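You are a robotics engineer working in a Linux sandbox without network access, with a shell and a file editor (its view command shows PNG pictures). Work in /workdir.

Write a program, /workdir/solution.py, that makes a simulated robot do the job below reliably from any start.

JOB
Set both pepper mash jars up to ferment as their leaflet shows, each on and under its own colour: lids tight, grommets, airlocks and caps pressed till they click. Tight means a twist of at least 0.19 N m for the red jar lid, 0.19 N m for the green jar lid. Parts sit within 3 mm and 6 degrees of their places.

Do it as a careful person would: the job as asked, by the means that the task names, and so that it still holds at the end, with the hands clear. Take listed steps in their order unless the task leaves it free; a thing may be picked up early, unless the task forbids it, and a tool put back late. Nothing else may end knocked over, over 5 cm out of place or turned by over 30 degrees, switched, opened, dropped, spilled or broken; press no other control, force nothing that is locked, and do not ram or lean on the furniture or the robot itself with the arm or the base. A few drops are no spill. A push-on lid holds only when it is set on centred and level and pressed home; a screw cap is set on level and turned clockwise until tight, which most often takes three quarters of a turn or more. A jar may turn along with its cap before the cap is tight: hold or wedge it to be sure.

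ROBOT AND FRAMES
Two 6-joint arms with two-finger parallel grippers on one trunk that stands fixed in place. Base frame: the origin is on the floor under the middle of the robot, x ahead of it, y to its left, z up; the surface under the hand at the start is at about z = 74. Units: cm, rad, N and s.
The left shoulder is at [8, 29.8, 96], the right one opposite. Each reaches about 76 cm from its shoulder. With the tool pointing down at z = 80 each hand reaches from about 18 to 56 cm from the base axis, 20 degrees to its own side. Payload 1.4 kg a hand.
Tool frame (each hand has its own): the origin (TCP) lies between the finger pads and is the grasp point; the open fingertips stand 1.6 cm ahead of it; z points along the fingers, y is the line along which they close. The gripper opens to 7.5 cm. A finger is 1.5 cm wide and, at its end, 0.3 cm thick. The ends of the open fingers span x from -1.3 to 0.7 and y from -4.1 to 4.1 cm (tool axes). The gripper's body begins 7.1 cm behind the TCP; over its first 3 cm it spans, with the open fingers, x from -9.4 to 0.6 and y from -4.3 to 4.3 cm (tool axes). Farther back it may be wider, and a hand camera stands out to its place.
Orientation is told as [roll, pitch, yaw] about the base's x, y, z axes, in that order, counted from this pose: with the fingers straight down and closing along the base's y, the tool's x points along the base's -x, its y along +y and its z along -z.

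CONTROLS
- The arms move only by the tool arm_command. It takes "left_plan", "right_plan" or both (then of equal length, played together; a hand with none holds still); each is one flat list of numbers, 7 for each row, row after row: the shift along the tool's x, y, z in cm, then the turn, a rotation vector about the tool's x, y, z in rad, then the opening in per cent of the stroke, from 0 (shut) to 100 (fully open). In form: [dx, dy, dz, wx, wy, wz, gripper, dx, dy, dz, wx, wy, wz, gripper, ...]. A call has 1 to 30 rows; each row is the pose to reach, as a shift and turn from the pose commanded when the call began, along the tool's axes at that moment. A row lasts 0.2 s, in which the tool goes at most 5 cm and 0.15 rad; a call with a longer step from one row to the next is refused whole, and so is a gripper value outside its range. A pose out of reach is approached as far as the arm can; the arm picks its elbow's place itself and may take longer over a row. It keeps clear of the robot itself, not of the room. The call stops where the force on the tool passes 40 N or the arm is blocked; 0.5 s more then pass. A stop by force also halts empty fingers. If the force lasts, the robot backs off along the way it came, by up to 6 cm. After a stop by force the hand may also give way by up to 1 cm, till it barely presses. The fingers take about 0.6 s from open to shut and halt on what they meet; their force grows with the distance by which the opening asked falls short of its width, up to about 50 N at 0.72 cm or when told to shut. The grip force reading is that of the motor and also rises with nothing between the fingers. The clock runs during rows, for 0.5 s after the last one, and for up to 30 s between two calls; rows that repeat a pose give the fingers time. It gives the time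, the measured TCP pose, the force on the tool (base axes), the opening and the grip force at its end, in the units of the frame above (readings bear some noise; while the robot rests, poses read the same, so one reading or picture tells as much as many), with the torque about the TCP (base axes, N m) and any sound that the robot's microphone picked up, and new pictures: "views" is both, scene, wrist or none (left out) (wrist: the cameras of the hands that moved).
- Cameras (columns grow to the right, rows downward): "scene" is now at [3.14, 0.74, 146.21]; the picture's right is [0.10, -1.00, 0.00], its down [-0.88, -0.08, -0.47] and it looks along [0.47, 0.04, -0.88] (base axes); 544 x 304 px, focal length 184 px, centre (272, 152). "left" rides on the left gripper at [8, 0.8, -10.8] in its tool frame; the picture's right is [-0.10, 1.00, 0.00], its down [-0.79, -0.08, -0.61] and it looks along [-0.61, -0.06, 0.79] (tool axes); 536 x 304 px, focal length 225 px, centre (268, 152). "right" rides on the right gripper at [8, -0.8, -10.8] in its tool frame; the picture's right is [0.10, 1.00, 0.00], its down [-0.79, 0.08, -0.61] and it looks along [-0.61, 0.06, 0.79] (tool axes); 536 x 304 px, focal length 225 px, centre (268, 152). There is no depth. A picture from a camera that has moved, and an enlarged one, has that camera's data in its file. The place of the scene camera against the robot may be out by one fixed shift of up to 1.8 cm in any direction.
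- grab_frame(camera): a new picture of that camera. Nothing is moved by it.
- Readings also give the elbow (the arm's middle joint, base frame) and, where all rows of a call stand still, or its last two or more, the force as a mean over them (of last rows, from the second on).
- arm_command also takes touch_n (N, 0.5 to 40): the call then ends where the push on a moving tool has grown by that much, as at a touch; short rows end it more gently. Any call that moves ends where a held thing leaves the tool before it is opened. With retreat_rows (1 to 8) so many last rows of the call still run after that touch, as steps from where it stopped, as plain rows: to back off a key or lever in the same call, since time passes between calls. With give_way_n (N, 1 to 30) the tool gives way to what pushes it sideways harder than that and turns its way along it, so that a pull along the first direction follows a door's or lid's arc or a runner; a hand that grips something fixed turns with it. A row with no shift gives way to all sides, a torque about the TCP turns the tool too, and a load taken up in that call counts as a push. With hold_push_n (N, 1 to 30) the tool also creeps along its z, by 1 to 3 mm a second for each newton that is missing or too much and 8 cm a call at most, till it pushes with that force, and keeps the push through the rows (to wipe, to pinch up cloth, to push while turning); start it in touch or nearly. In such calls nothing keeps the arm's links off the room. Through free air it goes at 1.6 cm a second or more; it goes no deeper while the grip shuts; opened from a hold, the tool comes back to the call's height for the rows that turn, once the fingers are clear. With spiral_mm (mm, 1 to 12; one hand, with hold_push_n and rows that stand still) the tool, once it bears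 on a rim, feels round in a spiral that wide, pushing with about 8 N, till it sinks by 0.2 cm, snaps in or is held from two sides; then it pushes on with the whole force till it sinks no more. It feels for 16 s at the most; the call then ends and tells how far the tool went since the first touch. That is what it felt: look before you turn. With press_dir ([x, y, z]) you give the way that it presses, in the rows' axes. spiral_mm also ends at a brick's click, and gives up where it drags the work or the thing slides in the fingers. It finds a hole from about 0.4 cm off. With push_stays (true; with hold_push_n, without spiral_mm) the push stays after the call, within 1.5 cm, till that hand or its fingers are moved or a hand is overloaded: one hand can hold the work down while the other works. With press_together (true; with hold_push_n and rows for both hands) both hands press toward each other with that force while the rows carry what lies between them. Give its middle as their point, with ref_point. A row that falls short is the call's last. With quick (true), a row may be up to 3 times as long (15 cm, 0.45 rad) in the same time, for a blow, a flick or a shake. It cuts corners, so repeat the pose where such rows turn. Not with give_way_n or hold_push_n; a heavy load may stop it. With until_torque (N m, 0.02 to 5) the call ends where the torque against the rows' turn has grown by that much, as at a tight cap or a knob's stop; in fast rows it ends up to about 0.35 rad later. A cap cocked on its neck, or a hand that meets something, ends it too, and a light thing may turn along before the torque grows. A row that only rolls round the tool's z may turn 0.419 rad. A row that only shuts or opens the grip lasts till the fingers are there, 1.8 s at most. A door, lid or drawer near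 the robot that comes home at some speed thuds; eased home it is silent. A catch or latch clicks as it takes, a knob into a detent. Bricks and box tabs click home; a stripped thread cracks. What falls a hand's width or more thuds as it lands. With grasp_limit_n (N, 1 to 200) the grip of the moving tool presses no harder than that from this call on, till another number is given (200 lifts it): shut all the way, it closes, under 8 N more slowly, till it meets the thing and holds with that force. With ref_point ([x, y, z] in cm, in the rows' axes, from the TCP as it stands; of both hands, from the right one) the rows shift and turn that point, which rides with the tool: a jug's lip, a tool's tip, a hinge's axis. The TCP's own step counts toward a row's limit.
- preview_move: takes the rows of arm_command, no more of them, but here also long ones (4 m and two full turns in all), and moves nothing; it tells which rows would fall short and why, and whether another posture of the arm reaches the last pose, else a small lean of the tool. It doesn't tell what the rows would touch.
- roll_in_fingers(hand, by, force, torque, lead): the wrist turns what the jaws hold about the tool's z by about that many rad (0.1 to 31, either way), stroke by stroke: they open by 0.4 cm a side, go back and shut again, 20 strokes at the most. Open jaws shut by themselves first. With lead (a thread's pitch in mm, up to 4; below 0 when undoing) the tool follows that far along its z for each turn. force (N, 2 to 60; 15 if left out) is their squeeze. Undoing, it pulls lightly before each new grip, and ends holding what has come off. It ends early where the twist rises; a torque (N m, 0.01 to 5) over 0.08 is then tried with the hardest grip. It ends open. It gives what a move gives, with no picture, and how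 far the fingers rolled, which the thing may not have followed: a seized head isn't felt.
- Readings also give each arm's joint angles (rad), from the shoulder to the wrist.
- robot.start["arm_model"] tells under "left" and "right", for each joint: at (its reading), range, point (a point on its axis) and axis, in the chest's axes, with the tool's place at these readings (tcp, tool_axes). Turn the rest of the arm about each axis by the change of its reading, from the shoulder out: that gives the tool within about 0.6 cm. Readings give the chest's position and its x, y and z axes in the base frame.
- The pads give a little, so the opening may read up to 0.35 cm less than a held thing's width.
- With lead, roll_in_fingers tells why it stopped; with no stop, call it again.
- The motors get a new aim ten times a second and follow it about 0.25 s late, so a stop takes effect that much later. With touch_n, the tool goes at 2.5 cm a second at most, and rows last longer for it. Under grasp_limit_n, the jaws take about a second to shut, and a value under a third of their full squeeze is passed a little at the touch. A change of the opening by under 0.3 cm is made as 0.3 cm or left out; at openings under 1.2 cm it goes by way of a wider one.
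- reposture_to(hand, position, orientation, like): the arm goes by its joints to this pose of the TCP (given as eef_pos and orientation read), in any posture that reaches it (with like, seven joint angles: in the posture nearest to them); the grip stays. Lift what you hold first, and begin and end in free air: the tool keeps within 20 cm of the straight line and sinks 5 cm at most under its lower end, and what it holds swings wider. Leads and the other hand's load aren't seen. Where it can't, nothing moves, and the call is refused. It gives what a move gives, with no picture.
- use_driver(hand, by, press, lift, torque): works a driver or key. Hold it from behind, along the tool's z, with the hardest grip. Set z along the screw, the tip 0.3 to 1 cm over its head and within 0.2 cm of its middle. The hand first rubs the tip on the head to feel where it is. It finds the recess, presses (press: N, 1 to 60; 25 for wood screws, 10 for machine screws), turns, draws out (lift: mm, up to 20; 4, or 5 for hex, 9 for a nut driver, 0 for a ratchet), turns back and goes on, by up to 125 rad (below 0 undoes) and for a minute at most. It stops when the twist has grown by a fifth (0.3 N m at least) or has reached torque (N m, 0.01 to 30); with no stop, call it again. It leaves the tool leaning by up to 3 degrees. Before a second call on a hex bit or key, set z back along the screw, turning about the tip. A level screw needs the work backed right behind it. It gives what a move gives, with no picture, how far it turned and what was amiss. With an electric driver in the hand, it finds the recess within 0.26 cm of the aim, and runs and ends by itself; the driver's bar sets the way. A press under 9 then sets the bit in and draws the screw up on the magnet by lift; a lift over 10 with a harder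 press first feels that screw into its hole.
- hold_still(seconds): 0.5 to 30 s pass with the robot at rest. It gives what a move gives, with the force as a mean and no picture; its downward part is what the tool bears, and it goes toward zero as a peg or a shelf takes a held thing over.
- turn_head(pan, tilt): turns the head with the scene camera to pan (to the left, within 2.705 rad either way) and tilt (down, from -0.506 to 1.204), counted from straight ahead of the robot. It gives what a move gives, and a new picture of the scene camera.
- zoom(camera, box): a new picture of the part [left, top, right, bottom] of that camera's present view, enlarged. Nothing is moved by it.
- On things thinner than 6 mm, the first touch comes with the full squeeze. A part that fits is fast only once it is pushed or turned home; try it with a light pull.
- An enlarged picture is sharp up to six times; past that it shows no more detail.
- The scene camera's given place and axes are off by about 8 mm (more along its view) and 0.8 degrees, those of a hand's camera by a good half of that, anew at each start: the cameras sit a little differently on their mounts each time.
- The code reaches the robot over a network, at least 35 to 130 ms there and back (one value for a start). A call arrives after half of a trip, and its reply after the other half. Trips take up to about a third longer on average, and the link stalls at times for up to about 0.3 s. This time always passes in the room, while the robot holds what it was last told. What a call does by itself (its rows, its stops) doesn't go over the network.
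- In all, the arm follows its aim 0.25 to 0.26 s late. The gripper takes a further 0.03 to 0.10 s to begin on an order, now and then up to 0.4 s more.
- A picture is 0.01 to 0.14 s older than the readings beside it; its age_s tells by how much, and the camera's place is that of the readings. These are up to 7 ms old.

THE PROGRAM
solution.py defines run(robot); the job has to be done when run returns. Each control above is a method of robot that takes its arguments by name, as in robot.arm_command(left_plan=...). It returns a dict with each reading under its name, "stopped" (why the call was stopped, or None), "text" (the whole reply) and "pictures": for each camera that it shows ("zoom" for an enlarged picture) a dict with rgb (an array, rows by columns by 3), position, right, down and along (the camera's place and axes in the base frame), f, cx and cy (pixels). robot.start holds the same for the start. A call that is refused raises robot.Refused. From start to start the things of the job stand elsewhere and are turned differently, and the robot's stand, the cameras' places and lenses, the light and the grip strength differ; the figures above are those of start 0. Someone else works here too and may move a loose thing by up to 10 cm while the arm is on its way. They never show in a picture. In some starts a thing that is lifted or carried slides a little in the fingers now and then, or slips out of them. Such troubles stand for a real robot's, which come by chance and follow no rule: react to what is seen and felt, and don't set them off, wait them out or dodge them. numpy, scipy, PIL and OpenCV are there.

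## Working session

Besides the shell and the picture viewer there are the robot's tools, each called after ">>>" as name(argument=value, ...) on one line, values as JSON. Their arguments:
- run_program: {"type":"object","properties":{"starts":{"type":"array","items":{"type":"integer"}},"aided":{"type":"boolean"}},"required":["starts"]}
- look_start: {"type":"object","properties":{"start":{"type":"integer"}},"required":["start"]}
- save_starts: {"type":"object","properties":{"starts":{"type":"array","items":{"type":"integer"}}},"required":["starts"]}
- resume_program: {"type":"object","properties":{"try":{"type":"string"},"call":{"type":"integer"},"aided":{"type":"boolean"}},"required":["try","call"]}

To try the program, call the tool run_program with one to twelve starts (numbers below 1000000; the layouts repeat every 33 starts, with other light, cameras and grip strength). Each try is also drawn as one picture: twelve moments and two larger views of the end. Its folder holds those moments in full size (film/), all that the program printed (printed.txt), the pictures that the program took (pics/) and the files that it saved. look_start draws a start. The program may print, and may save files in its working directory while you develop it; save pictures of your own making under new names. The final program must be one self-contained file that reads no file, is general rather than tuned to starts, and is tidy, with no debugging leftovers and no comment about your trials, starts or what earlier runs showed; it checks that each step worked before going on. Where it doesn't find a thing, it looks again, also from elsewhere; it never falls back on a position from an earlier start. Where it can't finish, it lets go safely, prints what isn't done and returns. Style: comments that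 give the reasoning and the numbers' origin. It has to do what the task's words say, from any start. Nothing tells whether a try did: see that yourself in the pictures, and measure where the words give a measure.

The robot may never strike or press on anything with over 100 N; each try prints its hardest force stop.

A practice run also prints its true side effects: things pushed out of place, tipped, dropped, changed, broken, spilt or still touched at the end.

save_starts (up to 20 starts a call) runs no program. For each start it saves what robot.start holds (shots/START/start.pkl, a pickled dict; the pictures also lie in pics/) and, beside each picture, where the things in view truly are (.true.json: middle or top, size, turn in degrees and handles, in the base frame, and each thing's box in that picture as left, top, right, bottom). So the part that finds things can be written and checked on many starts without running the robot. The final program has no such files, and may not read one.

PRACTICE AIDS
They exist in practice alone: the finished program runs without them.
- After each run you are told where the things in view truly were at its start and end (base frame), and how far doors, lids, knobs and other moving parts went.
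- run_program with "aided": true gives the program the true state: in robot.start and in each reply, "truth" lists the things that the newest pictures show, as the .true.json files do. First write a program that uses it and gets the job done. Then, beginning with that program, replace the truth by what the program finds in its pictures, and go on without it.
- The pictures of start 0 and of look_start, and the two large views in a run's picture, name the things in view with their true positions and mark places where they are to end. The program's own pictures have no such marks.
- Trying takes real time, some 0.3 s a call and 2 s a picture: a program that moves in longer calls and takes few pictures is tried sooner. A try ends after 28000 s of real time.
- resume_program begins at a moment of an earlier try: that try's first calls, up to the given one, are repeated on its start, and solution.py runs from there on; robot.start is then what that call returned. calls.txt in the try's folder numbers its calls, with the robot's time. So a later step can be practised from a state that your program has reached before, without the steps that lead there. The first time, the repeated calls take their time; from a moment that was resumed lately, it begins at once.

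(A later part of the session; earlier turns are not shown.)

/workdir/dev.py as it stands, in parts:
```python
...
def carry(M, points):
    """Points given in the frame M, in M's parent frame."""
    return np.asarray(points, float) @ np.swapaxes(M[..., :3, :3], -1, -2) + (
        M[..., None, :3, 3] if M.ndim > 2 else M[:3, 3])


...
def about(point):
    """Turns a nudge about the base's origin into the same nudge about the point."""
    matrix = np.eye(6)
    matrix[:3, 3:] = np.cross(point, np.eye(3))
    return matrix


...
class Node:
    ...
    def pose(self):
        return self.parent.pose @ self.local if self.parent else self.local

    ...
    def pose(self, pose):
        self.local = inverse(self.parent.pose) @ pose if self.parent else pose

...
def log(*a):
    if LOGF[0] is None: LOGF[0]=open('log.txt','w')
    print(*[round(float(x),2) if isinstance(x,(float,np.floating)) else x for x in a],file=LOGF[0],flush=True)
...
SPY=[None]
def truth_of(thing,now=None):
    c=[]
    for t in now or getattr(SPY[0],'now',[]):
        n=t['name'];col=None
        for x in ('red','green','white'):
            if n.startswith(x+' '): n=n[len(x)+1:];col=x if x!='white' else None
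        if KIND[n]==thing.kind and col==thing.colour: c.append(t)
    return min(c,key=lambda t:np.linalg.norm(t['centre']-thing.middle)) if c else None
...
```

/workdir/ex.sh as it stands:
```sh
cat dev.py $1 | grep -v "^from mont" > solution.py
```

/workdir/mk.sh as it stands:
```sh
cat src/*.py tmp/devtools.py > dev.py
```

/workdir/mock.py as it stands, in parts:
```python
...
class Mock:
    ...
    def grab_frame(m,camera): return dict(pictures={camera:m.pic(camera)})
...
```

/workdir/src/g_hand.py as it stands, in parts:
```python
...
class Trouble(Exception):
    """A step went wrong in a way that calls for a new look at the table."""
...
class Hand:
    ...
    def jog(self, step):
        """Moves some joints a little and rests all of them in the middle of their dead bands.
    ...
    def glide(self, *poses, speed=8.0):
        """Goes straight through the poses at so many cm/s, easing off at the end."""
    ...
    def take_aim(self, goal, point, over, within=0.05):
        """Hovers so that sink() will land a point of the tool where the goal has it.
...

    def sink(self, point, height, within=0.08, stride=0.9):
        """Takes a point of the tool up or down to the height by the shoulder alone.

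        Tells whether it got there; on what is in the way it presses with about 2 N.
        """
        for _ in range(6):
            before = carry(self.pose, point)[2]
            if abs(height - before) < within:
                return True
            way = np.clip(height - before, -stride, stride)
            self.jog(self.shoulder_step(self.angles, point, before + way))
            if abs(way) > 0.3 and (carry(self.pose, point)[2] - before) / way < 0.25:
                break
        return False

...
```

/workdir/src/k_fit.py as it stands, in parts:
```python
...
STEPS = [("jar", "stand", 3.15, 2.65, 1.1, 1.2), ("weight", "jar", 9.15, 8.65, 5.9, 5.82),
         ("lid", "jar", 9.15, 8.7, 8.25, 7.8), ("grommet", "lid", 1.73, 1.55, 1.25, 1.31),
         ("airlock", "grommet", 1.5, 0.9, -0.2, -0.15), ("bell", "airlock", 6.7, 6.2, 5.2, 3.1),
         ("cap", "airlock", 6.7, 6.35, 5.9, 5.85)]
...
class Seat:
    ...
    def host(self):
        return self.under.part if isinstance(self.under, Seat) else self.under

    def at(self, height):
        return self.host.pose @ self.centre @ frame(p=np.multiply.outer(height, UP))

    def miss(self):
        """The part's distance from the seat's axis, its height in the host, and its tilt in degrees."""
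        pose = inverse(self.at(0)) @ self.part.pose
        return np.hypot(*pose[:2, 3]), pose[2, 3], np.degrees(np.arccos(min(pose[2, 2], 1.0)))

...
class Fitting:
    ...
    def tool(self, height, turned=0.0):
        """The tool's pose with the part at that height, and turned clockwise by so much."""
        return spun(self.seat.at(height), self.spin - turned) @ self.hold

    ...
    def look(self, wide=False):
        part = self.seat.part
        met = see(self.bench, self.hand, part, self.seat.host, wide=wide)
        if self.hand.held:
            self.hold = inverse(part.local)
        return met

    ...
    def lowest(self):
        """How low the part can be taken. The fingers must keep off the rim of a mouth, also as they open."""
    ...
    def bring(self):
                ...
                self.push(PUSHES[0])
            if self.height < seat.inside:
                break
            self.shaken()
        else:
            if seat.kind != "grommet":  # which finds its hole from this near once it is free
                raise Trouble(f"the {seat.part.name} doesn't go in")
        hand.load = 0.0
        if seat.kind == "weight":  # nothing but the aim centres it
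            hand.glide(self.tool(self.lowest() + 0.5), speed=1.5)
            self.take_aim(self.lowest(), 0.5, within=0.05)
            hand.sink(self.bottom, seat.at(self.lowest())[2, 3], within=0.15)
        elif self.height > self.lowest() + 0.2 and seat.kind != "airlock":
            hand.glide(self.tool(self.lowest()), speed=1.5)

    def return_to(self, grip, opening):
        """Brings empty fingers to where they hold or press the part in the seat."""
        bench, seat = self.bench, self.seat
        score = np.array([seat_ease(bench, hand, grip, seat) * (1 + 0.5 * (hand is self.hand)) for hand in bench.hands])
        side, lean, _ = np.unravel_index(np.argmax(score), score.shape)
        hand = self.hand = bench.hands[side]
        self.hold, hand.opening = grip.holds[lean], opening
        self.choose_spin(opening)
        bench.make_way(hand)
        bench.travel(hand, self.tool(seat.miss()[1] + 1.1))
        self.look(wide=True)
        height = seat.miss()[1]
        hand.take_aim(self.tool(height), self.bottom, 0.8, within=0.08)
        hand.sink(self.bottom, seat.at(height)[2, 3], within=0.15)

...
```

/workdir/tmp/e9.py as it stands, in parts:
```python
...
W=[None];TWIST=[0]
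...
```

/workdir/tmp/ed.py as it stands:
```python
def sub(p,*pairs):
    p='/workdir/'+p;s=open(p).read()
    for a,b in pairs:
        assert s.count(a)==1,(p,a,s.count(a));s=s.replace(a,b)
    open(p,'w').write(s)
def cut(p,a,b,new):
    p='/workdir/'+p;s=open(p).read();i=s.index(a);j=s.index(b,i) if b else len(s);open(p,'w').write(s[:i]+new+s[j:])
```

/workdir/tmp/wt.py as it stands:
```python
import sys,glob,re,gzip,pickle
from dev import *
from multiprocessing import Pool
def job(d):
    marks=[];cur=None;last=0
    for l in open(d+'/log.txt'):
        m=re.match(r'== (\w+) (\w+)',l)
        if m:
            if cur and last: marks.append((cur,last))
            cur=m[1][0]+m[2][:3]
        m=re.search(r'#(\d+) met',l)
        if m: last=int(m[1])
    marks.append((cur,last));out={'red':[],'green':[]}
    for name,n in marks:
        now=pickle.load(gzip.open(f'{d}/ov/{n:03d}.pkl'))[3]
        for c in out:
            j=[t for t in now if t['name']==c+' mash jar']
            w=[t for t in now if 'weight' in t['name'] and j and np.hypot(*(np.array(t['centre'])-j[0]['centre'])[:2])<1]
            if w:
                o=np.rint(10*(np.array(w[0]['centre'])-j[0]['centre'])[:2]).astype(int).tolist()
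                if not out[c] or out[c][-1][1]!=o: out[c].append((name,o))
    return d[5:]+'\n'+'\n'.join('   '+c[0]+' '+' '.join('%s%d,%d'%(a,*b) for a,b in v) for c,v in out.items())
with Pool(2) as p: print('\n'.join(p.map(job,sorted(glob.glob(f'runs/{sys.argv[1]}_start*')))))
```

```bash
cd /workdir && cat tmp/wt2.py; ./py tmp/wt.py 027 | head -40
```

```text
import sys,glob,re,gzip,pickle
from dev import *
run,c=sys.argv[1:3];on=False;M=load_moves(run)
for l in open(f'runs/{run}/log.txt'):
    if l.startswith('=='): on=l.startswith(f'== {c} lid')
    m=re.search(r'#(\d+) met',l)
    if on and 'at seat' in l: print(l.strip())
    if on and m:
        n=int(m[1]);now=pickle.load(gzip.open(f'runs/{run}/ov/{n:03d}.pkl'))[3]
        j=[t for t in now if t['name']==c+' mash jar'][0];s=[t for t in now if t['name']=='jar stand'][0]
        w=[t for t in now if 'weight' in t['name'] and np.hypot(*(np.array(t['centre'])-j['centre'])[:2])<1]
        mv=[x for x in M if x['n']==n and 'screw' in x['who'] and x['held']=='lid']
        print(n,'jar',j['centre'],j['yaw'],j['tilt'],'stand',s['centre'][:2],s['yaw'],'w',w and (w[0]['centre'],w[0]['yaw'],w[0]['tilt']),'F',' '.join('%d,%d,%d'%tuple(x['F']) for x in mv[::2]))
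027_start14
   r rwei0,-1 rair-1,-1
   g gwei-1,-2 ggro-1,-3 gair-1,-2
027_start15
   r rwei0,0 glid-1,0
   g gwei0,2 glid0,1 ggro1,1 gair0,1
027_start16
   r rwei-2,-1 rlid-2,-2 glid-2,-1 rair-2,-2
   g gwei0,1 glid0,0
027_start17
   r rwei1,0 rlid2,0 rair2,1
   g gwei-2,1 glid-1,1 ggro0,0 gair-1,0
027_start18
   r rwei-2,1 rlid-1,2 glid-2,2
   g gwei1,1 glid1,0 ggro0,0 gcap-1,0
027_start19
   r rwei0,0 rlid-1,0 glid0,0 rgro-1,0
   g gwei1,1 glid2,1
027_start33
   r rwei-1,0 gwei0,0 rlid1,0
   g gwei-1,0 glid-2,1 rgro-2,0
027_start34
   r rwei-2,0 rlid-1,0 ggro-2,0
   g gwei-1,0 glid-2,2
027_start35
   r rwei0,0 rlid-2,0 rair-3,0
   g gwei1,1 rlid1,0 glid-1,0 rair0,0 gcap-1,1
027_start40
   r rwei0,0 rlid-1,-1
   g gwei-2,1 gair-2,0
027_start44
   r rwei-3,0 rlid-2,0 rgro-2,1 rair-3,1 gair-3,0 rcap-2,1
   g gwei-3,1 glid2,1 ggro1,2 rcap2,2 gcap1,2
027_start9
   r rwei0,1 rlid0,0 rgro1,0
   g gwei0,-1 glid-1,-1 gair-2,-1
```

```bash
cd /workdir && ./py tmp/wt2.py 027_start44 green | cut -c1-170; ./py tmp/wt2.py 027_start35 red | cut -c1-200;  ./py tmp/wt2.py 027_start34 green | cut -c1-200
```

```text
at seat left lean 45 gap 5.48 stroke 24 r 65
72 jar [62.5, -0.2, 79.8] -82.0 0 stand [61.2, 5.5] -83.0 w ([62.2, -0.1, 82.1], -27.0, 0) F 
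73 jar [62.5, -0.2, 79.8] -82.0 0 stand [61.2, 5.5] -83.0 w ([62.2, -0.1, 82.1], -27.0, 0) F 
74 jar [62.5, -0.2, 79.8] -82.0 0 stand [61.2, 5.5] -83.0 w ([62.2, -0.1, 82.1], -27.0, 0) F 8,-4,7 -2,0,9
75 jar [62.5, -0.1, 79.8] -83.0 0 stand [61.2, 5.5] -83.0 w ([62.3, 0.0, 82.1], -28.0, 0) F 5,-4,6 -10,4,8
76 jar [62.5, -0.1, 79.8] -83.0 0 stand [61.2, 5.5] -83.0 w ([62.3, 0.0, 82.1], -28.0, 0) F -1,1,8 -8,3,9
77 jar [62.5, -0.1, 79.8] -84.0 0 stand [61.2, 5.5] -83.0 w ([62.3, 0.0, 82.1], -29.0, 0) F 5,-2,7 -1,0,9
78 jar [62.5, -0.1, 79.8] -84.0 0 stand [61.2, 5.5] -83.0 w ([62.4, 0.0, 82.1], -29.0, 0) F 0,-1,7 -8,2,7
79 jar [62.5, -0.1, 79.8] -85.0 0 stand [61.2, 5.5] -83.0 w ([62.4, -0.1, 82.1], -30.0, 0) F 2,-1,7 -9,4,8
80 jar [62.5, -0.1, 79.8] -85.0 0 stand [61.2, 5.5] -83.0 w ([62.4, -0.1, 82.1], -30.0, 0) F 0,0,6 -10,4,8
81 jar [62.5, -0.2, 79.8] -85.0 0 stand [61.2, 5.5] -83.0 w ([62.4, -0.1, 82.1], -30.0, 0) F -1,0,8 -7,2,8
82 jar [62.5, -0.2, 79.8] -85.0 0 stand [61.2, 5.5] -83.0 w ([62.4, -0.1, 82.1], -30.0, 0) F 7,-4,7 -7,3,8
83 jar [62.5, -0.2, 79.8] -85.0 0 stand [61.2, 5.5] -83.0 w ([62.4, -0.1, 82.1], -30.0, 0) F 0,-1,6 -3,1,7
84 jar [62.5, -0.2, 79.8] -85.0 0 stand [61.2, 5.5] -83.0 w ([62.4, -0.2, 82.1], -30.0, 0) F -2,0,8 -9,4,8
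85 jar [62.5, -0.2, 79.8] -86.0 0 stand [61.2, 5.5] -83.0 w ([62.4, -0.2, 82.1], -31.0, 0) F 9,-5,7 -8,4,8
86 jar [62.5, -0.2, 79.8] -86.0 0 stand [61.2, 5.5] -83.0 w ([62.4, -0.1, 82.1], -31.0, 0) F 4,-3,9 -9,4,8
87 jar [62.5, -0.2, 79.8] -86.0 0 stand [61.2, 5.5] -83.0 w ([62.4, -0.1, 82.1], -31.0, 0) F 7,-4,7 -1,0,7
88 jar [62.5, -0.2, 79.8] -86.0 0 stand [61.2, 5.5] -83.0 w ([62.4, -0.2, 82.1], -31.0, 0) F 0,0,7 -11,5,9
89 jar [62.6, -0.2, 79.8] -85.0 0 stand [61.2, 5.5] -83.0 w ([62.6, -0.1, 82.1], -30.0, 0) F 9,-6,6 -4,2,7
90 jar [62.5, -0.2, 79.8] -86.0 0 stand [61.2, 5.5] -83.0 w ([62.5, -0.1, 82.1], -31.0, 0) F 7,-4,7 -11,5,9
91 jar [62.5, -0.2, 79.8] -86.0 0 stand [61.2, 5.5] -83.0 w ([62.6, -0.1, 82.1], -31.0, 0) F 9,-6,6 -7,3,8
92 jar [62.5, -0.2, 79.8] -85.0 0 stand [61.2, 5.5] -83.0 w ([62.7, -0.1, 82.1], -30.0, 0) F 8,-5,7 -8,3,8
93 jar [62.6, -0.2, 79.8] -85.0 0 stand [61.2, 5.5] -83.0 w ([62.7, -0.1, 82.1], -30.0, 0) F 7,-4,8 0,0,9
94 jar [62.6, -0.2, 79.8] -85.0 0 stand [61.2, 5.5] -83.0 w ([62.7, -0.1, 82.1], -30.0, 0) F 4,-3,7 -7,3,8
95 jar [62.5, -0.2, 79.8] -85.0 0 stand [61.2, 5.5] -83.0 w ([62.7, -0.1, 82.1], -30.0, 0) F 1,-1,6 -3,1,8
96 jar [62.5, -0.2, 79.8] -85.0 0 stand [61.2, 5.5] -83.0 w ([62.6, -0.1, 82.1], -30.0, 0) F 9,-5,7 -9,3,7
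97 jar [62.5, -0.2, 79.8] -86.0 0 stand [61.2, 5.5] -83.0 w ([62.7, -0.1, 82.1], -30.0, 0) F 6,-5,7 3,-3,7
98 jar [62.5, -0.2, 79.8] -86.0 0 stand [61.2, 5.5] -83.0 w ([62.7, -0.1, 82.1], -31.0, 0) F 
at seat left lean 20 gap 5.49 stroke 108 r 51
64 jar [55.9, 20.7, 79.8] 0.0 0 stand [55.4, 15.0] -90.0 w ([55.9, 20.7, 82.1], 180.0, 0) F 
65 jar [55.9, 20.7, 79.8] 0.0 0 stand [55.4, 15.0] -90.0 w ([55.9, 20.7, 82.1], 180.0, 0) F 
66 jar [55.9, 20.7, 79.8] 0.0 0 stand [55.4, 15.0] -90.0 w ([55.9, 20.7, 82.1], 180.0, 0) F 6,-2,9 4,-1,7 3,-1,8 -7,1,6 -8,1,8 -6,1,6 -6,0,8
67 jar [55.9, 20.8, 79.8] -1.0 0 stand [55.4, 15.0] -90.0 w ([55.7, 20.8, 82.1], 178.0, 0) F 4,-1,9 4,-1,8 -1,0,7 -2,0,7 -5,0,6 0,0,8 -4,0,9
68 jar [56.0, 20.8, 79.8] -3.0 0 stand [55.4, 15.0] -90.0 w ([55.8, 20.8, 82.1], 177.0, 0) F 4,-2,7 5,-2,9 4,0,8 0,0,5 -6,1,7 -8,1,8 -9,1,7
69 jar [56.0, 20.8, 79.8] -3.0 0 stand [55.4, 15.0] -90.0 w ([55.8, 20.8, 82.1], 177.0, 0) F 4,-1,8 7,-1,8 6,-1,8 4,0,10 -5,0,7 -7,1,7 -6,0,8
70 jar [56.0, 20.8, 79.8] -3.0 0 stand [55.4, 15.0] -90.0 w ([55.8, 20.8, 82.1], 177.0, 0) F 6,-2,8 6,-1,8 2,0,8 -1,0,7 1,0,9 -5,0,7 -8,1,8
71 jar [56.0, 20.8, 79.8] -3.0 0 stand [55.4, 15.0] -90.0 w ([55.8, 20.8, 82.1], 177.0, 0) F 4,-1,8 -1,0,8
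72 jar [56.0, 20.8, 79.8] -3.0 0 stand [55.4, 15.0] -90.0 w ([55.8, 20.8, 82.1], 177.0, 0) F 
at seat left lean 24 gap 5.47 stroke 108 r 52
65 jar [50.9, 4.3, 79.8] 180.0 0 stand [50.4, 10.0] -90.0 w ([50.8, 4.3, 82.1], 172.0, 0) F 
66 jar [50.9, 4.3, 79.8] 180.0 0 stand [50.4, 10.0] -90.0 w ([50.8, 4.3, 82.1], 172.0, 0) F 
67 jar [50.9, 4.3, 79.8] 180.0 0 stand [50.4, 10.0] -90.0 w ([50.8, 4.3, 82.1], 172.0, 0) F 5,-4,7 1,-2,8 0,0,7 -8,3,8 -4,2,8 -5,2,7 -6,2,7
68 jar [50.9, 4.3, 79.8] 179.0 0 stand [50.3, 10.0] -90.0 w ([50.8, 4.5, 82.1], 171.0, 0) F 4,-4,8 5,-3,7 5,-4,7 3,-3,7 -6,1,7 -6,1,7 0,0,8
69 jar [50.9, 4.3, 79.8] 179.0 0 stand [50.3, 10.0] -90.0 w ([50.8, 4.5, 82.1], 170.0, 0) F 7,-6,7 2,-2,6 3,-4,8 6,-4,7 -6,2,8 -7,3,6 -7,1,8
70 jar [50.9, 4.3, 79.8] 178.0 0 stand [50.3, 10.0] -90.0 w ([50.8, 4.5, 82.1], 170.0, 0) F 4,-4,8 4,-4,8 4,-3,8 -3,0,7 -6,1,7 -8,3,7 -5,2,8
71 jar [50.9, 4.2, 79.8] 178.0 0 stand [50.3, 10.0] -90.0 w ([50.8, 4.5, 82.1], 170.0, 0) F 3,-3,8 6,-4,8 -1,0,7 0,0,8 -2,0,8 -9,3,8 -7,1,8 -6,2,7
72 jar [51.0, 4.2, 79.8] 178.0 0 stand [50.3, 10.0] -90.0 w ([50.8, 4.4, 82.1], 169.0, 0) F 4,-5,8
73 jar [51.0, 4.2, 79.8] 177.0 0 stand [50.3, 10.0] -90.0 w ([50.8, 4.4, 82.1], 169.0, 0) F 
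```

```bash
cd /workdir && for s in 44 16 34 18; do awk '/^== .* weight/{on=1} /^== .* lid/{on=0} on' runs/027_start$s/log.txt | grep -B2 -A1 "before release" | cut -c1-130; done | grep -v "^--" | head -40
```

```text
  look t160 est [ 0.04 -0.04] z 7.33 tilt 0.4 | true [ 0.1 -0.1] z 7.20 tilt 0/0 #37 met 0.73 0.52
  sunk(aim 0, 3) False t163 est [-0.29  0.09] z 6.80 tilt 0.2  
  before release t163 est [-0.29  0.09] z 6.80 tilt 0.2 | true [-0.2  0. ] z 6.70 tilt 0/0 #37 met -1.00 -1.00
  look t168 est [-0.31  0.09] z 5.93 tilt 0.0 | true [-0.3  0. ] z 5.80 tilt 0/0 #38 met 0.72 0.48
  look t230 est [-0.03 -0.01] z 7.53 tilt 0.3 | true [0. 0.] z 7.40 tilt 0/0 #49 met 0.68 0.55
  sunk(aim 2, 6) False t238 est [-0.26  0.12] z 6.92 tilt 0.2  
  before release t238 est [-0.26  0.12] z 6.92 tilt 0.2 | true [-0.2  0.1] z 6.80 tilt 0/0 #49 met -1.00 -1.00
  look t244 est [-0.27  0.11] z 5.87 tilt 0.0 | true [-0.3  0.1] z 5.80 tilt 0/0 #50 met 0.71 0.49
  look t260 est [0.14 0.04] z 7.82 tilt 0.2 | true [0.1 0. ] z 7.70 tilt 0/0 #55 met 0.71 0.49
  sunk(aim 0, 6) False t267 est [-0.09 -0.13] z 6.88 tilt 0.9  
  before release t267 est [-0.09 -0.13] z 6.88 tilt 0.9 | true [-0.2 -0.2] z 6.70 tilt 1/0 #55 met -1.00 -1.00
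  look t272 est [-0.14 -0.14] z 5.90 tilt 0.0 | true [-0.2 -0.1] z 5.80 tilt 0/0 #56 met 0.70 0.53
  look t352 est [0.02 0.02] z 6.83 tilt 0.3 | true [0.  0.1] z 6.70 tilt 0/0 #72 met 0.66 0.42
  sunk(aim 1, 0) True t354 est [0.04 0.03] z 6.84 tilt 0.4  
  before release t354 est [0.04 0.03] z 6.84 tilt 0.4 | true [0.  0.1] z 6.70 tilt 0/0 #72 met -1.00 -1.00
  look t358 est [0.04 0.03] z 5.92 tilt 0.0 | true [0.  0.1] z 5.80 tilt 0/0 #73 met 0.74 0.40
  look t142 est [ 0.1  -0.04] z 6.83 tilt 0.2 | true [ 0.  -0.1] z 6.70 tilt 0/0 #36 met 0.79 0.39
  sunk(aim 0, 1) True t144 est [-0.11 -0.01] z 6.31 tilt 0.6  
  before release t144 est [-0.11 -0.01] z 6.31 tilt 0.6 | true [-0.2  0. ] z 6.20 tilt 1/0 #36 met -1.00 -1.00
  look t149 est [-0.11  0.  ] z 5.94 tilt 0.0 | true [-0.2  0. ] z 5.80 tilt 0/0 #37 met 0.68 0.42
  look t188 est [ 0.05 -0.04] z 6.87 tilt 0.2 | true [ 0.  -0.1] z 6.80 tilt 0/0 #46 met 0.75 0.52
  sunk(aim 0, 1) True t190 est [-0.07  0.03] z 6.48 tilt 0.4  
  before release t190 est [-0.07  0.03] z 6.48 tilt 0.4 | true [-0.1  0. ] z 6.30 tilt 0/0 #46 met -1.00 -1.00
  look t194 est [-0.11  0.03] z 5.93 tilt 0.0 | true [-0.1  0. ] z 5.80 tilt 0/0 #47 met 0.72 0.56
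  look t176 est [0.02 0.03] z 7.15 tilt 0.3 | true [0. 0.] z 7.10 tilt 0/0 #36 met 0.67 0.43
  sunk(aim 1, 1) True t178 est [-0.03  0.05] z 6.80 tilt 0.0  
  before release t178 est [-0.03  0.05] z 6.80 tilt 0.0 | true [-0.1  0. ] z 6.70 tilt 0/0 #36 met -1.00 -1.00
  look t183 est [-0.09  0.14] z 5.87 tilt 0.0 | true [-0.2  0.1] z 5.80 tilt 0/0 #37 met 0.74 0.55
  look t227 est [0.01 0.01] z 6.98 tilt 0.3 | true [0.1 0.1] z 6.80 tilt 0/0 #47 met 0.72 0.48
  sunk(aim 0, 0) True t227 est [0.01 0.01] z 6.98 tilt 0.3  
  before release t227 est [0.01 0.01] z 6.98 tilt 0.3 | true [0.1 0.1] z 6.80 tilt 0/0 #47 met -1.00 -1.00
  look t232 est [0.03 0.02] z 5.91 tilt 0.0 | true [0.1 0.1] z 5.80 tilt 0/0 #48 met 0.76 0.50
```

```bash
cd /workdir && cat > tmp/x.py <<'EOF'
from ed import *
sub('src/g_hand.py',('''    def sink(self, point''','''    def trim(self, point, place):
        """Takes a point of the tool over the place by the wrist alone."""
        here, step = carry(self.pose, point), np.zeros(6)
        step[3:5] = np.linalg.lstsq((about(here) @ self.screws)[:2, 3:5], (place - here)[:2], rcond=0.2)[0]
        self.jog(np.where(np.abs(step) < 0.0013, 0, step))

    def sink(self, point'''))
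sub('src/k_fit.py',('''        if seat.kind == "weight":  # nothing but the aim centres it
            hand.glide(self.tool(self.lowest() + 0.5), speed=1.5)
            self.take_aim(self.lowest(), 0.5, within=0.05)
            hand.sink(self.bottom, seat.at(self.lowest())[2, 3], within=0.15)
''','''        if seat.kind == "weight":
            self.centre()
'''),('''    def return_to(self''','''    def centre(self):
        """Holds the part low in the jar and on its axis. It has 6 mm of play there, so only the aim centres it."""
        seat = self.seat
        self.hand.glide(self.tool(self.lowest() + 0.25), speed=1.5)
        for attempt in range(8):
            self.look()
            if seat.miss()[0] < 0.05 + 0.015 * attempt:
                return
            self.hand.trim(self.bottom, seat.at(0)[:3, 3])
        raise Trouble(f"the {seat.part.name} doesn't come to the middle")

    def return_to(self'''))
EOF
./py tmp/x.py; sh mk.sh
cat > tmp/e10.py <<'EOF'
# trace the weight through the lid step
LAST=[None]
_send2=Hand.send
def send2(s,aims,**o):
    try: return _send2(s,aims,**o)
    finally:
        w=W[0]
        if w and w.seat.kind=='lid' and w.hand is s and np.linalg.norm(s.pose[:3,3]-w.seat.host.middle)<9:
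            s.robot.grab_frame(camera='scene');j=truth_of(w.seat.host)
            t=[t for t in SPY[0].now if 'weight' in t['name'] and np.hypot(*(np.array(t['centre'])-j['centre'])[:2])<1]
            st=[t for t in SPY[0].now if t['name']=='jar stand'][0]
            x=(j['centre'],j['yaw'],j['tilt'],t and t[0]['centre'],t and t[0]['yaw'],st['centre'][:2],st['yaw'])
            who=[f.name for f in traceback.extract_stack()[:-1] if f.name not in('g','move','send','send2','rel')][-3:]
            log('   W' if x!=LAST[0] else '   w',SPY[0].calls,who,*x,'F',s.force.round(0));LAST[0]=x
Hand.send=send2
STEPS[3:]=[]
EOF
cat tmp/e9.py tmp/e10.py > tmp/e.py; sh ex.sh tmp/e.py
```

```text
(no output)
```

>>> run_program(starts=[35,34,44,33], aided=true)

```text
start 35: the program ran to its end; ended at 665 s after 766 calls; force stops 0; side effects: none; picture: runs/028_start35/film.png
truly, at the start (base frame, cm): jar stand middle [55.4, 15.0, 75.6], turned -90.0 degrees; red mash jar middle [43.7, 36.2, 78.6], turned -2.0 degrees; glass weight middle [63.3, 31.1, 75.1], turned -174.0 degrees; white airlock bell middle [52.5, 34.9, 75.5], turned -86.0 degrees; green mash jar middle [56.1, -4.7, 78.6], turned -34.0 degrees; glass weight middle [45.4, -13.5, 75.1], turned 52.0 degrees; white airlock bell middle [64.4, 7.0, 75.5], turned 130.0 degrees; red jar lid middle [43.6, 13.8, 74.9], turned 19.0 degrees; red grommet middle [46.1, 22.7, 74.8], turned 81.0 degrees; red airlock middle [46.5, 52.1, 75.7], turned 151.0 degrees; red airlock cap middle [35.8, 36.5, 74.8], turned 140.0 degrees; green jar lid middle [43.7, 5.2, 74.9], turned 101.0 degrees; green grommet middle [37.1, 18.0, 74.8], turned -173.0 degrees; green airlock middle [61.6, -17.9, 75.7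], turned -60.0 degrees; green airlock cap middle [35.7, 12.3, 74.8], turned 111.0 degrees; airlock rack middle [59.0, -13.5, 75.2], turned -89.0 degrees
truly, at the end (base frame, cm): jar stand middle [55.4, 15.0, 75.6], turned -90.0 degrees; red mash jar middle [56.0, 20.8, 79.8], turned -3.0 degrees; glass weight middle [55.8, 20.7, 82.1], turned 177.0 degrees; white airlock bell middle [52.5, 34.9, 75.5], turned -86.0 degrees; green mash jar middle [56.0, 9.2, 79.8], turned -3.0 degrees; glass weight middle [55.9, 9.2, 82.1], turned 78.0 degrees; white airlock bell middle [40.5, -8.7, 75.5], turned 94.0 degrees; red jar lid middle [56.0, 20.8, 83.9], turned -77.0 degrees; red grommet middle [46.1, 22.7, 74.8], turned 81.0 degrees; red airlock middle [46.5, 52.1, 75.7], turned 151.0 degrees; red airlock cap middle [35.8, 36.5, 74.8], turned 140.0 degrees; green jar lid middle [56.0, 9.2, 83.9], turned -46.0 degrees; green grommet middle [37.1, 18.0, 74.8], turned -173.0 degrees; green airlock middle [61.6, -17.9, 75.7], turned -60.0 degrees; green airlock cap middle [35.7, 12.3, 74.8], turned 111.0 degrees

start 34: the program ran to its end; ended at 659 s after 791 calls; force stops 0; side effects: none; picture: runs/028_start34/film.png
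truly, at the start (base frame, cm): jar stand middle [50.4, 10.0, 75.6], turned -90.0 degrees; red mash jar middle [45.0, 42.5, 78.6], turned -30.0 degrees; glass weight middle [49.8, 30.0, 75.1], turned -74.0 degrees; white airlock bell middle [39.2, 8.7, 75.5], turned -26.0 degrees; green mash jar middle [50.3, -6.6, 78.6], turned -149.0 degrees; glass weight middle [39.0, 2.1, 75.1], turned 131.0 degrees; white airlock bell middle [33.2, -5.8, 75.5], turned -101.0 degrees; red jar lid middle [31.0, 5.4, 74.9], turned -171.0 degrees; red grommet middle [60.0, 12.8, 74.8], turned 67.0 degrees; red airlock middle [35.3, 30.6, 75.7], turned -98.0 degrees; red airlock cap middle [32.1, 44.2, 74.8], turned 80.0 degrees; green jar lid middle [39.4, -11.6, 74.9], turned 93.0 degrees; green airlock middle [43.2, -13.9, 75.7], turned -29.0 degrees; green airlock cap middle [32.2, -12.7, 74.8], turned -69.0 degrees; airlock rack middle [53.8, -19.1, 75.2], turned -91.0 degrees; airlock leaflet middle [73.6, 20.0, 87.3], turned -91.0 degrees
truly, at the end (base frame, cm): jar stand middle [50.4, 10.0, 75.6], turned -90.0 degrees; red mash jar middle [51.0, 15.8, 79.8], turned -93.0 degrees; glass weight middle [51.0, 15.8, 82.1], turned -96.0 degrees; white airlock bell middle [39.2, 8.7, 75.5], turned -26.0 degrees; green mash jar middle [51.0, 4.2, 79.8], turned 177.0 degrees; glass weight middle [51.0, 4.3, 82.1], turned 166.0 degrees; white airlock bell middle [33.2, -5.8, 75.5], turned -101.0 degrees; red jar lid middle [51.0, 15.8, 83.9], turned 94.0 degrees; red grommet middle [35.8, 19.1, 74.8], turned 84.0 degrees; red airlock middle [35.3, 30.6, 75.7], turned -98.0 degrees; red airlock cap middle [32.1, 44.2, 74.8], turned 80.0 degrees; green jar lid middle [51.0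, 4.2, 83.9], turned -37.0 degrees; green grommet middle [64.9, -6.4, 74.8], turned -128.0 degrees; green airlock middle [43.2, -13.9, 75.7], turned -29.0 degrees; green airlock cap middle [32.2, -12.7, 74.8], turned -69.0 degrees
green jar: the green jar is not where it should be

start 44: the program ran to its end; ended at 784 s after 1003 calls; force stops 0; side effects: none; picture: runs/028_start44/film.png
truly, at the start (base frame, cm): jar stand middle [61.3, 5.5, 75.6], turned -83.0 degrees; red mash jar middle [64.6, 23.5, 78.6], turned -70.0 degrees; glass weight middle [44.6, 0.5, 75.1], turned 90.0 degrees; white airlock bell middle [56.1, 27.2, 75.5], turned -72.0 degrees; green mash jar middle [55.1, -23.3, 78.6], turned -103.0 degrees; glass weight middle [41.5, -24.9, 75.1], turned -56.0 degrees; white airlock bell middle [41.7, -17.7, 75.5], turned 11.0 degrees; red jar lid middle [43.0, 14.3, 74.9], turned 75.0 degrees; red grommet middle [41.2, -9.4, 74.8], turned -140.0 degrees; red airlock middle [45.3, 24.8, 75.7], turned -178.0 degrees; red airlock cap middle [46.9, 34.9, 74.8], turned -20.0 degrees; green jar lid middle [54.2, -14.2, 74.9], turned -52.0 degrees; green grommet middle [49.0, -6.2, 74.8], turned 74.0 degrees; green airlock middle [71.4, -19.2, 75.7], turned 38.0 degrees; green airlock cap middle [67.5, -13.7, 74.8], turned -163.0 degrees; airlock rack middle [64.0, 33.5, 75.2], turned -90.0 degrees
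truly, at the end (base frame, cm): jar stand middle [61.3, 5.5, 75.6], turned -83.0 degrees; red mash jar middle [61.2, 11.4, 79.8], turned -86.0 degrees; glass weight middle [61.2, 11.4, 82.1], turned 114.0 degrees; white airlock bell middle [56.1, 27.2, 75.5], turned -72.0 degrees; green mash jar middle [62.6, -0.2, 79.8], turned -86.0 degrees; glass weight middle [62.7, -0.2, 82.1], turned -29.0 degrees; white airlock bell middle [41.7, -17.7, 75.5], turned 11.0 degrees; red jar lid middle [61.2, 11.4, 83.9], turned -64.0 degrees; red grommet middle [41.2, -9.4, 74.8], turned -140.0 degrees; red airlock middle [45.3, 24.8, 75.7], turned -178.0 degrees; red airlock cap middle [46.9, 34.9, 74.8], turned -20.0 degrees; green jar lid middle [62.6, -0.2, 83.9], turned 162.0 degrees; green grommet middle [49.0, -6.2, 74.8], turned 74.0 degrees; green airlock middle [71.4, -19.2, 75.7], turned 38.0 degrees; green airlock cap middle [67.5, -13.7, 74.8], turned -163.0 degrees

start 33: the program ran to its end; ended at 612 s after 728 calls; force stops 0; side effects: none; picture: runs/028_start33/film.png
truly, at the start (base frame, cm): jar stand middle [46.2, 11.8, 75.6], turned 87.0 degrees; red mash jar middle [34.1, 22.0, 78.6], turned 52.0 degrees; glass weight middle [45.6, 44.8, 75.1], turned 57.0 degrees; white airlock bell middle [29.2, 38.4, 75.5], turned 110.0 degrees; green mash jar middle [57.9, 17.5, 78.6], turned -130.0 degrees; glass weight middle [39.8, -8.8, 75.1], turned 68.0 degrees; white airlock bell middle [59.0, 8.0, 75.5], turned -70.0 degrees; red jar lid middle [51.8, 28.4, 74.9], turned -168.0 degrees; red grommet middle [38.5, 31.2, 74.8], turned -100.0 degrees; red airlock middle [63.8, 38.6, 75.7], turned 127.0 degrees; red airlock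 cap middle [34.2, 11.1, 74.8], turned 139.0 degrees; green jar lid middle [32.4, -0.7, 74.9], turned 165.0 degrees; green grommet middle [56.7, 3.1, 74.8], turned 20.0 degrees; green airlock middle [45.6, -21.3, 75.7], turned -48.0 degrees; green airlock cap middle [31.5, -18.1, 74.8], turned -56.0 degrees; airlock rack middle [54.0, 38.5, 75.2], turned -90.0 degrees
truly, at the end (base frame, cm): jar stand middle [46.2, 11.8, 75.6], turned 87.0 degrees; red mash jar middle [45.3, 6.1, 79.8], turned -6.0 degrees; glass weight middle [46.0, 17.7, 82.1], turned -38.0 degrees; white airlock bell middle [29.2, 38.4, 75.5], turned 110.0 degrees; green mash jar middle [46.0, 17.6, 79.8], turned -96.0 degrees; glass weight middle [45.3, 6.1, 82.1], turned 78.0 degrees; white airlock bell middle [59.0, 8.0, 75.5], turned -70.0 degrees; red jar lid middle [45.3, 6.1, 83.9], turned 14.0 degrees; red grommet middle [38.5, 31.2, 74.8], turned -100.0 degrees; red airlock middle [63.8, 38.6, 75.7], turned 127.0 degrees; red airlock cap middle [34.2, 11.1, 74.8], turned 139.0 degrees; green jar lid middle [46.0, 17.6, 83.9], turned 80.0 degrees; green grommet middle [56.7, 3.1, 74.8], turned 20.0 degrees; green airlock middle [45.6, -21.3, 75.7], turned -48.0 degrees; green airlock cap middle [31.5, -18.1, 74.8], turned -56.0 degrees
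red jar: the red grommet is not where it should be
green lid: the green lid is not where it should be
```

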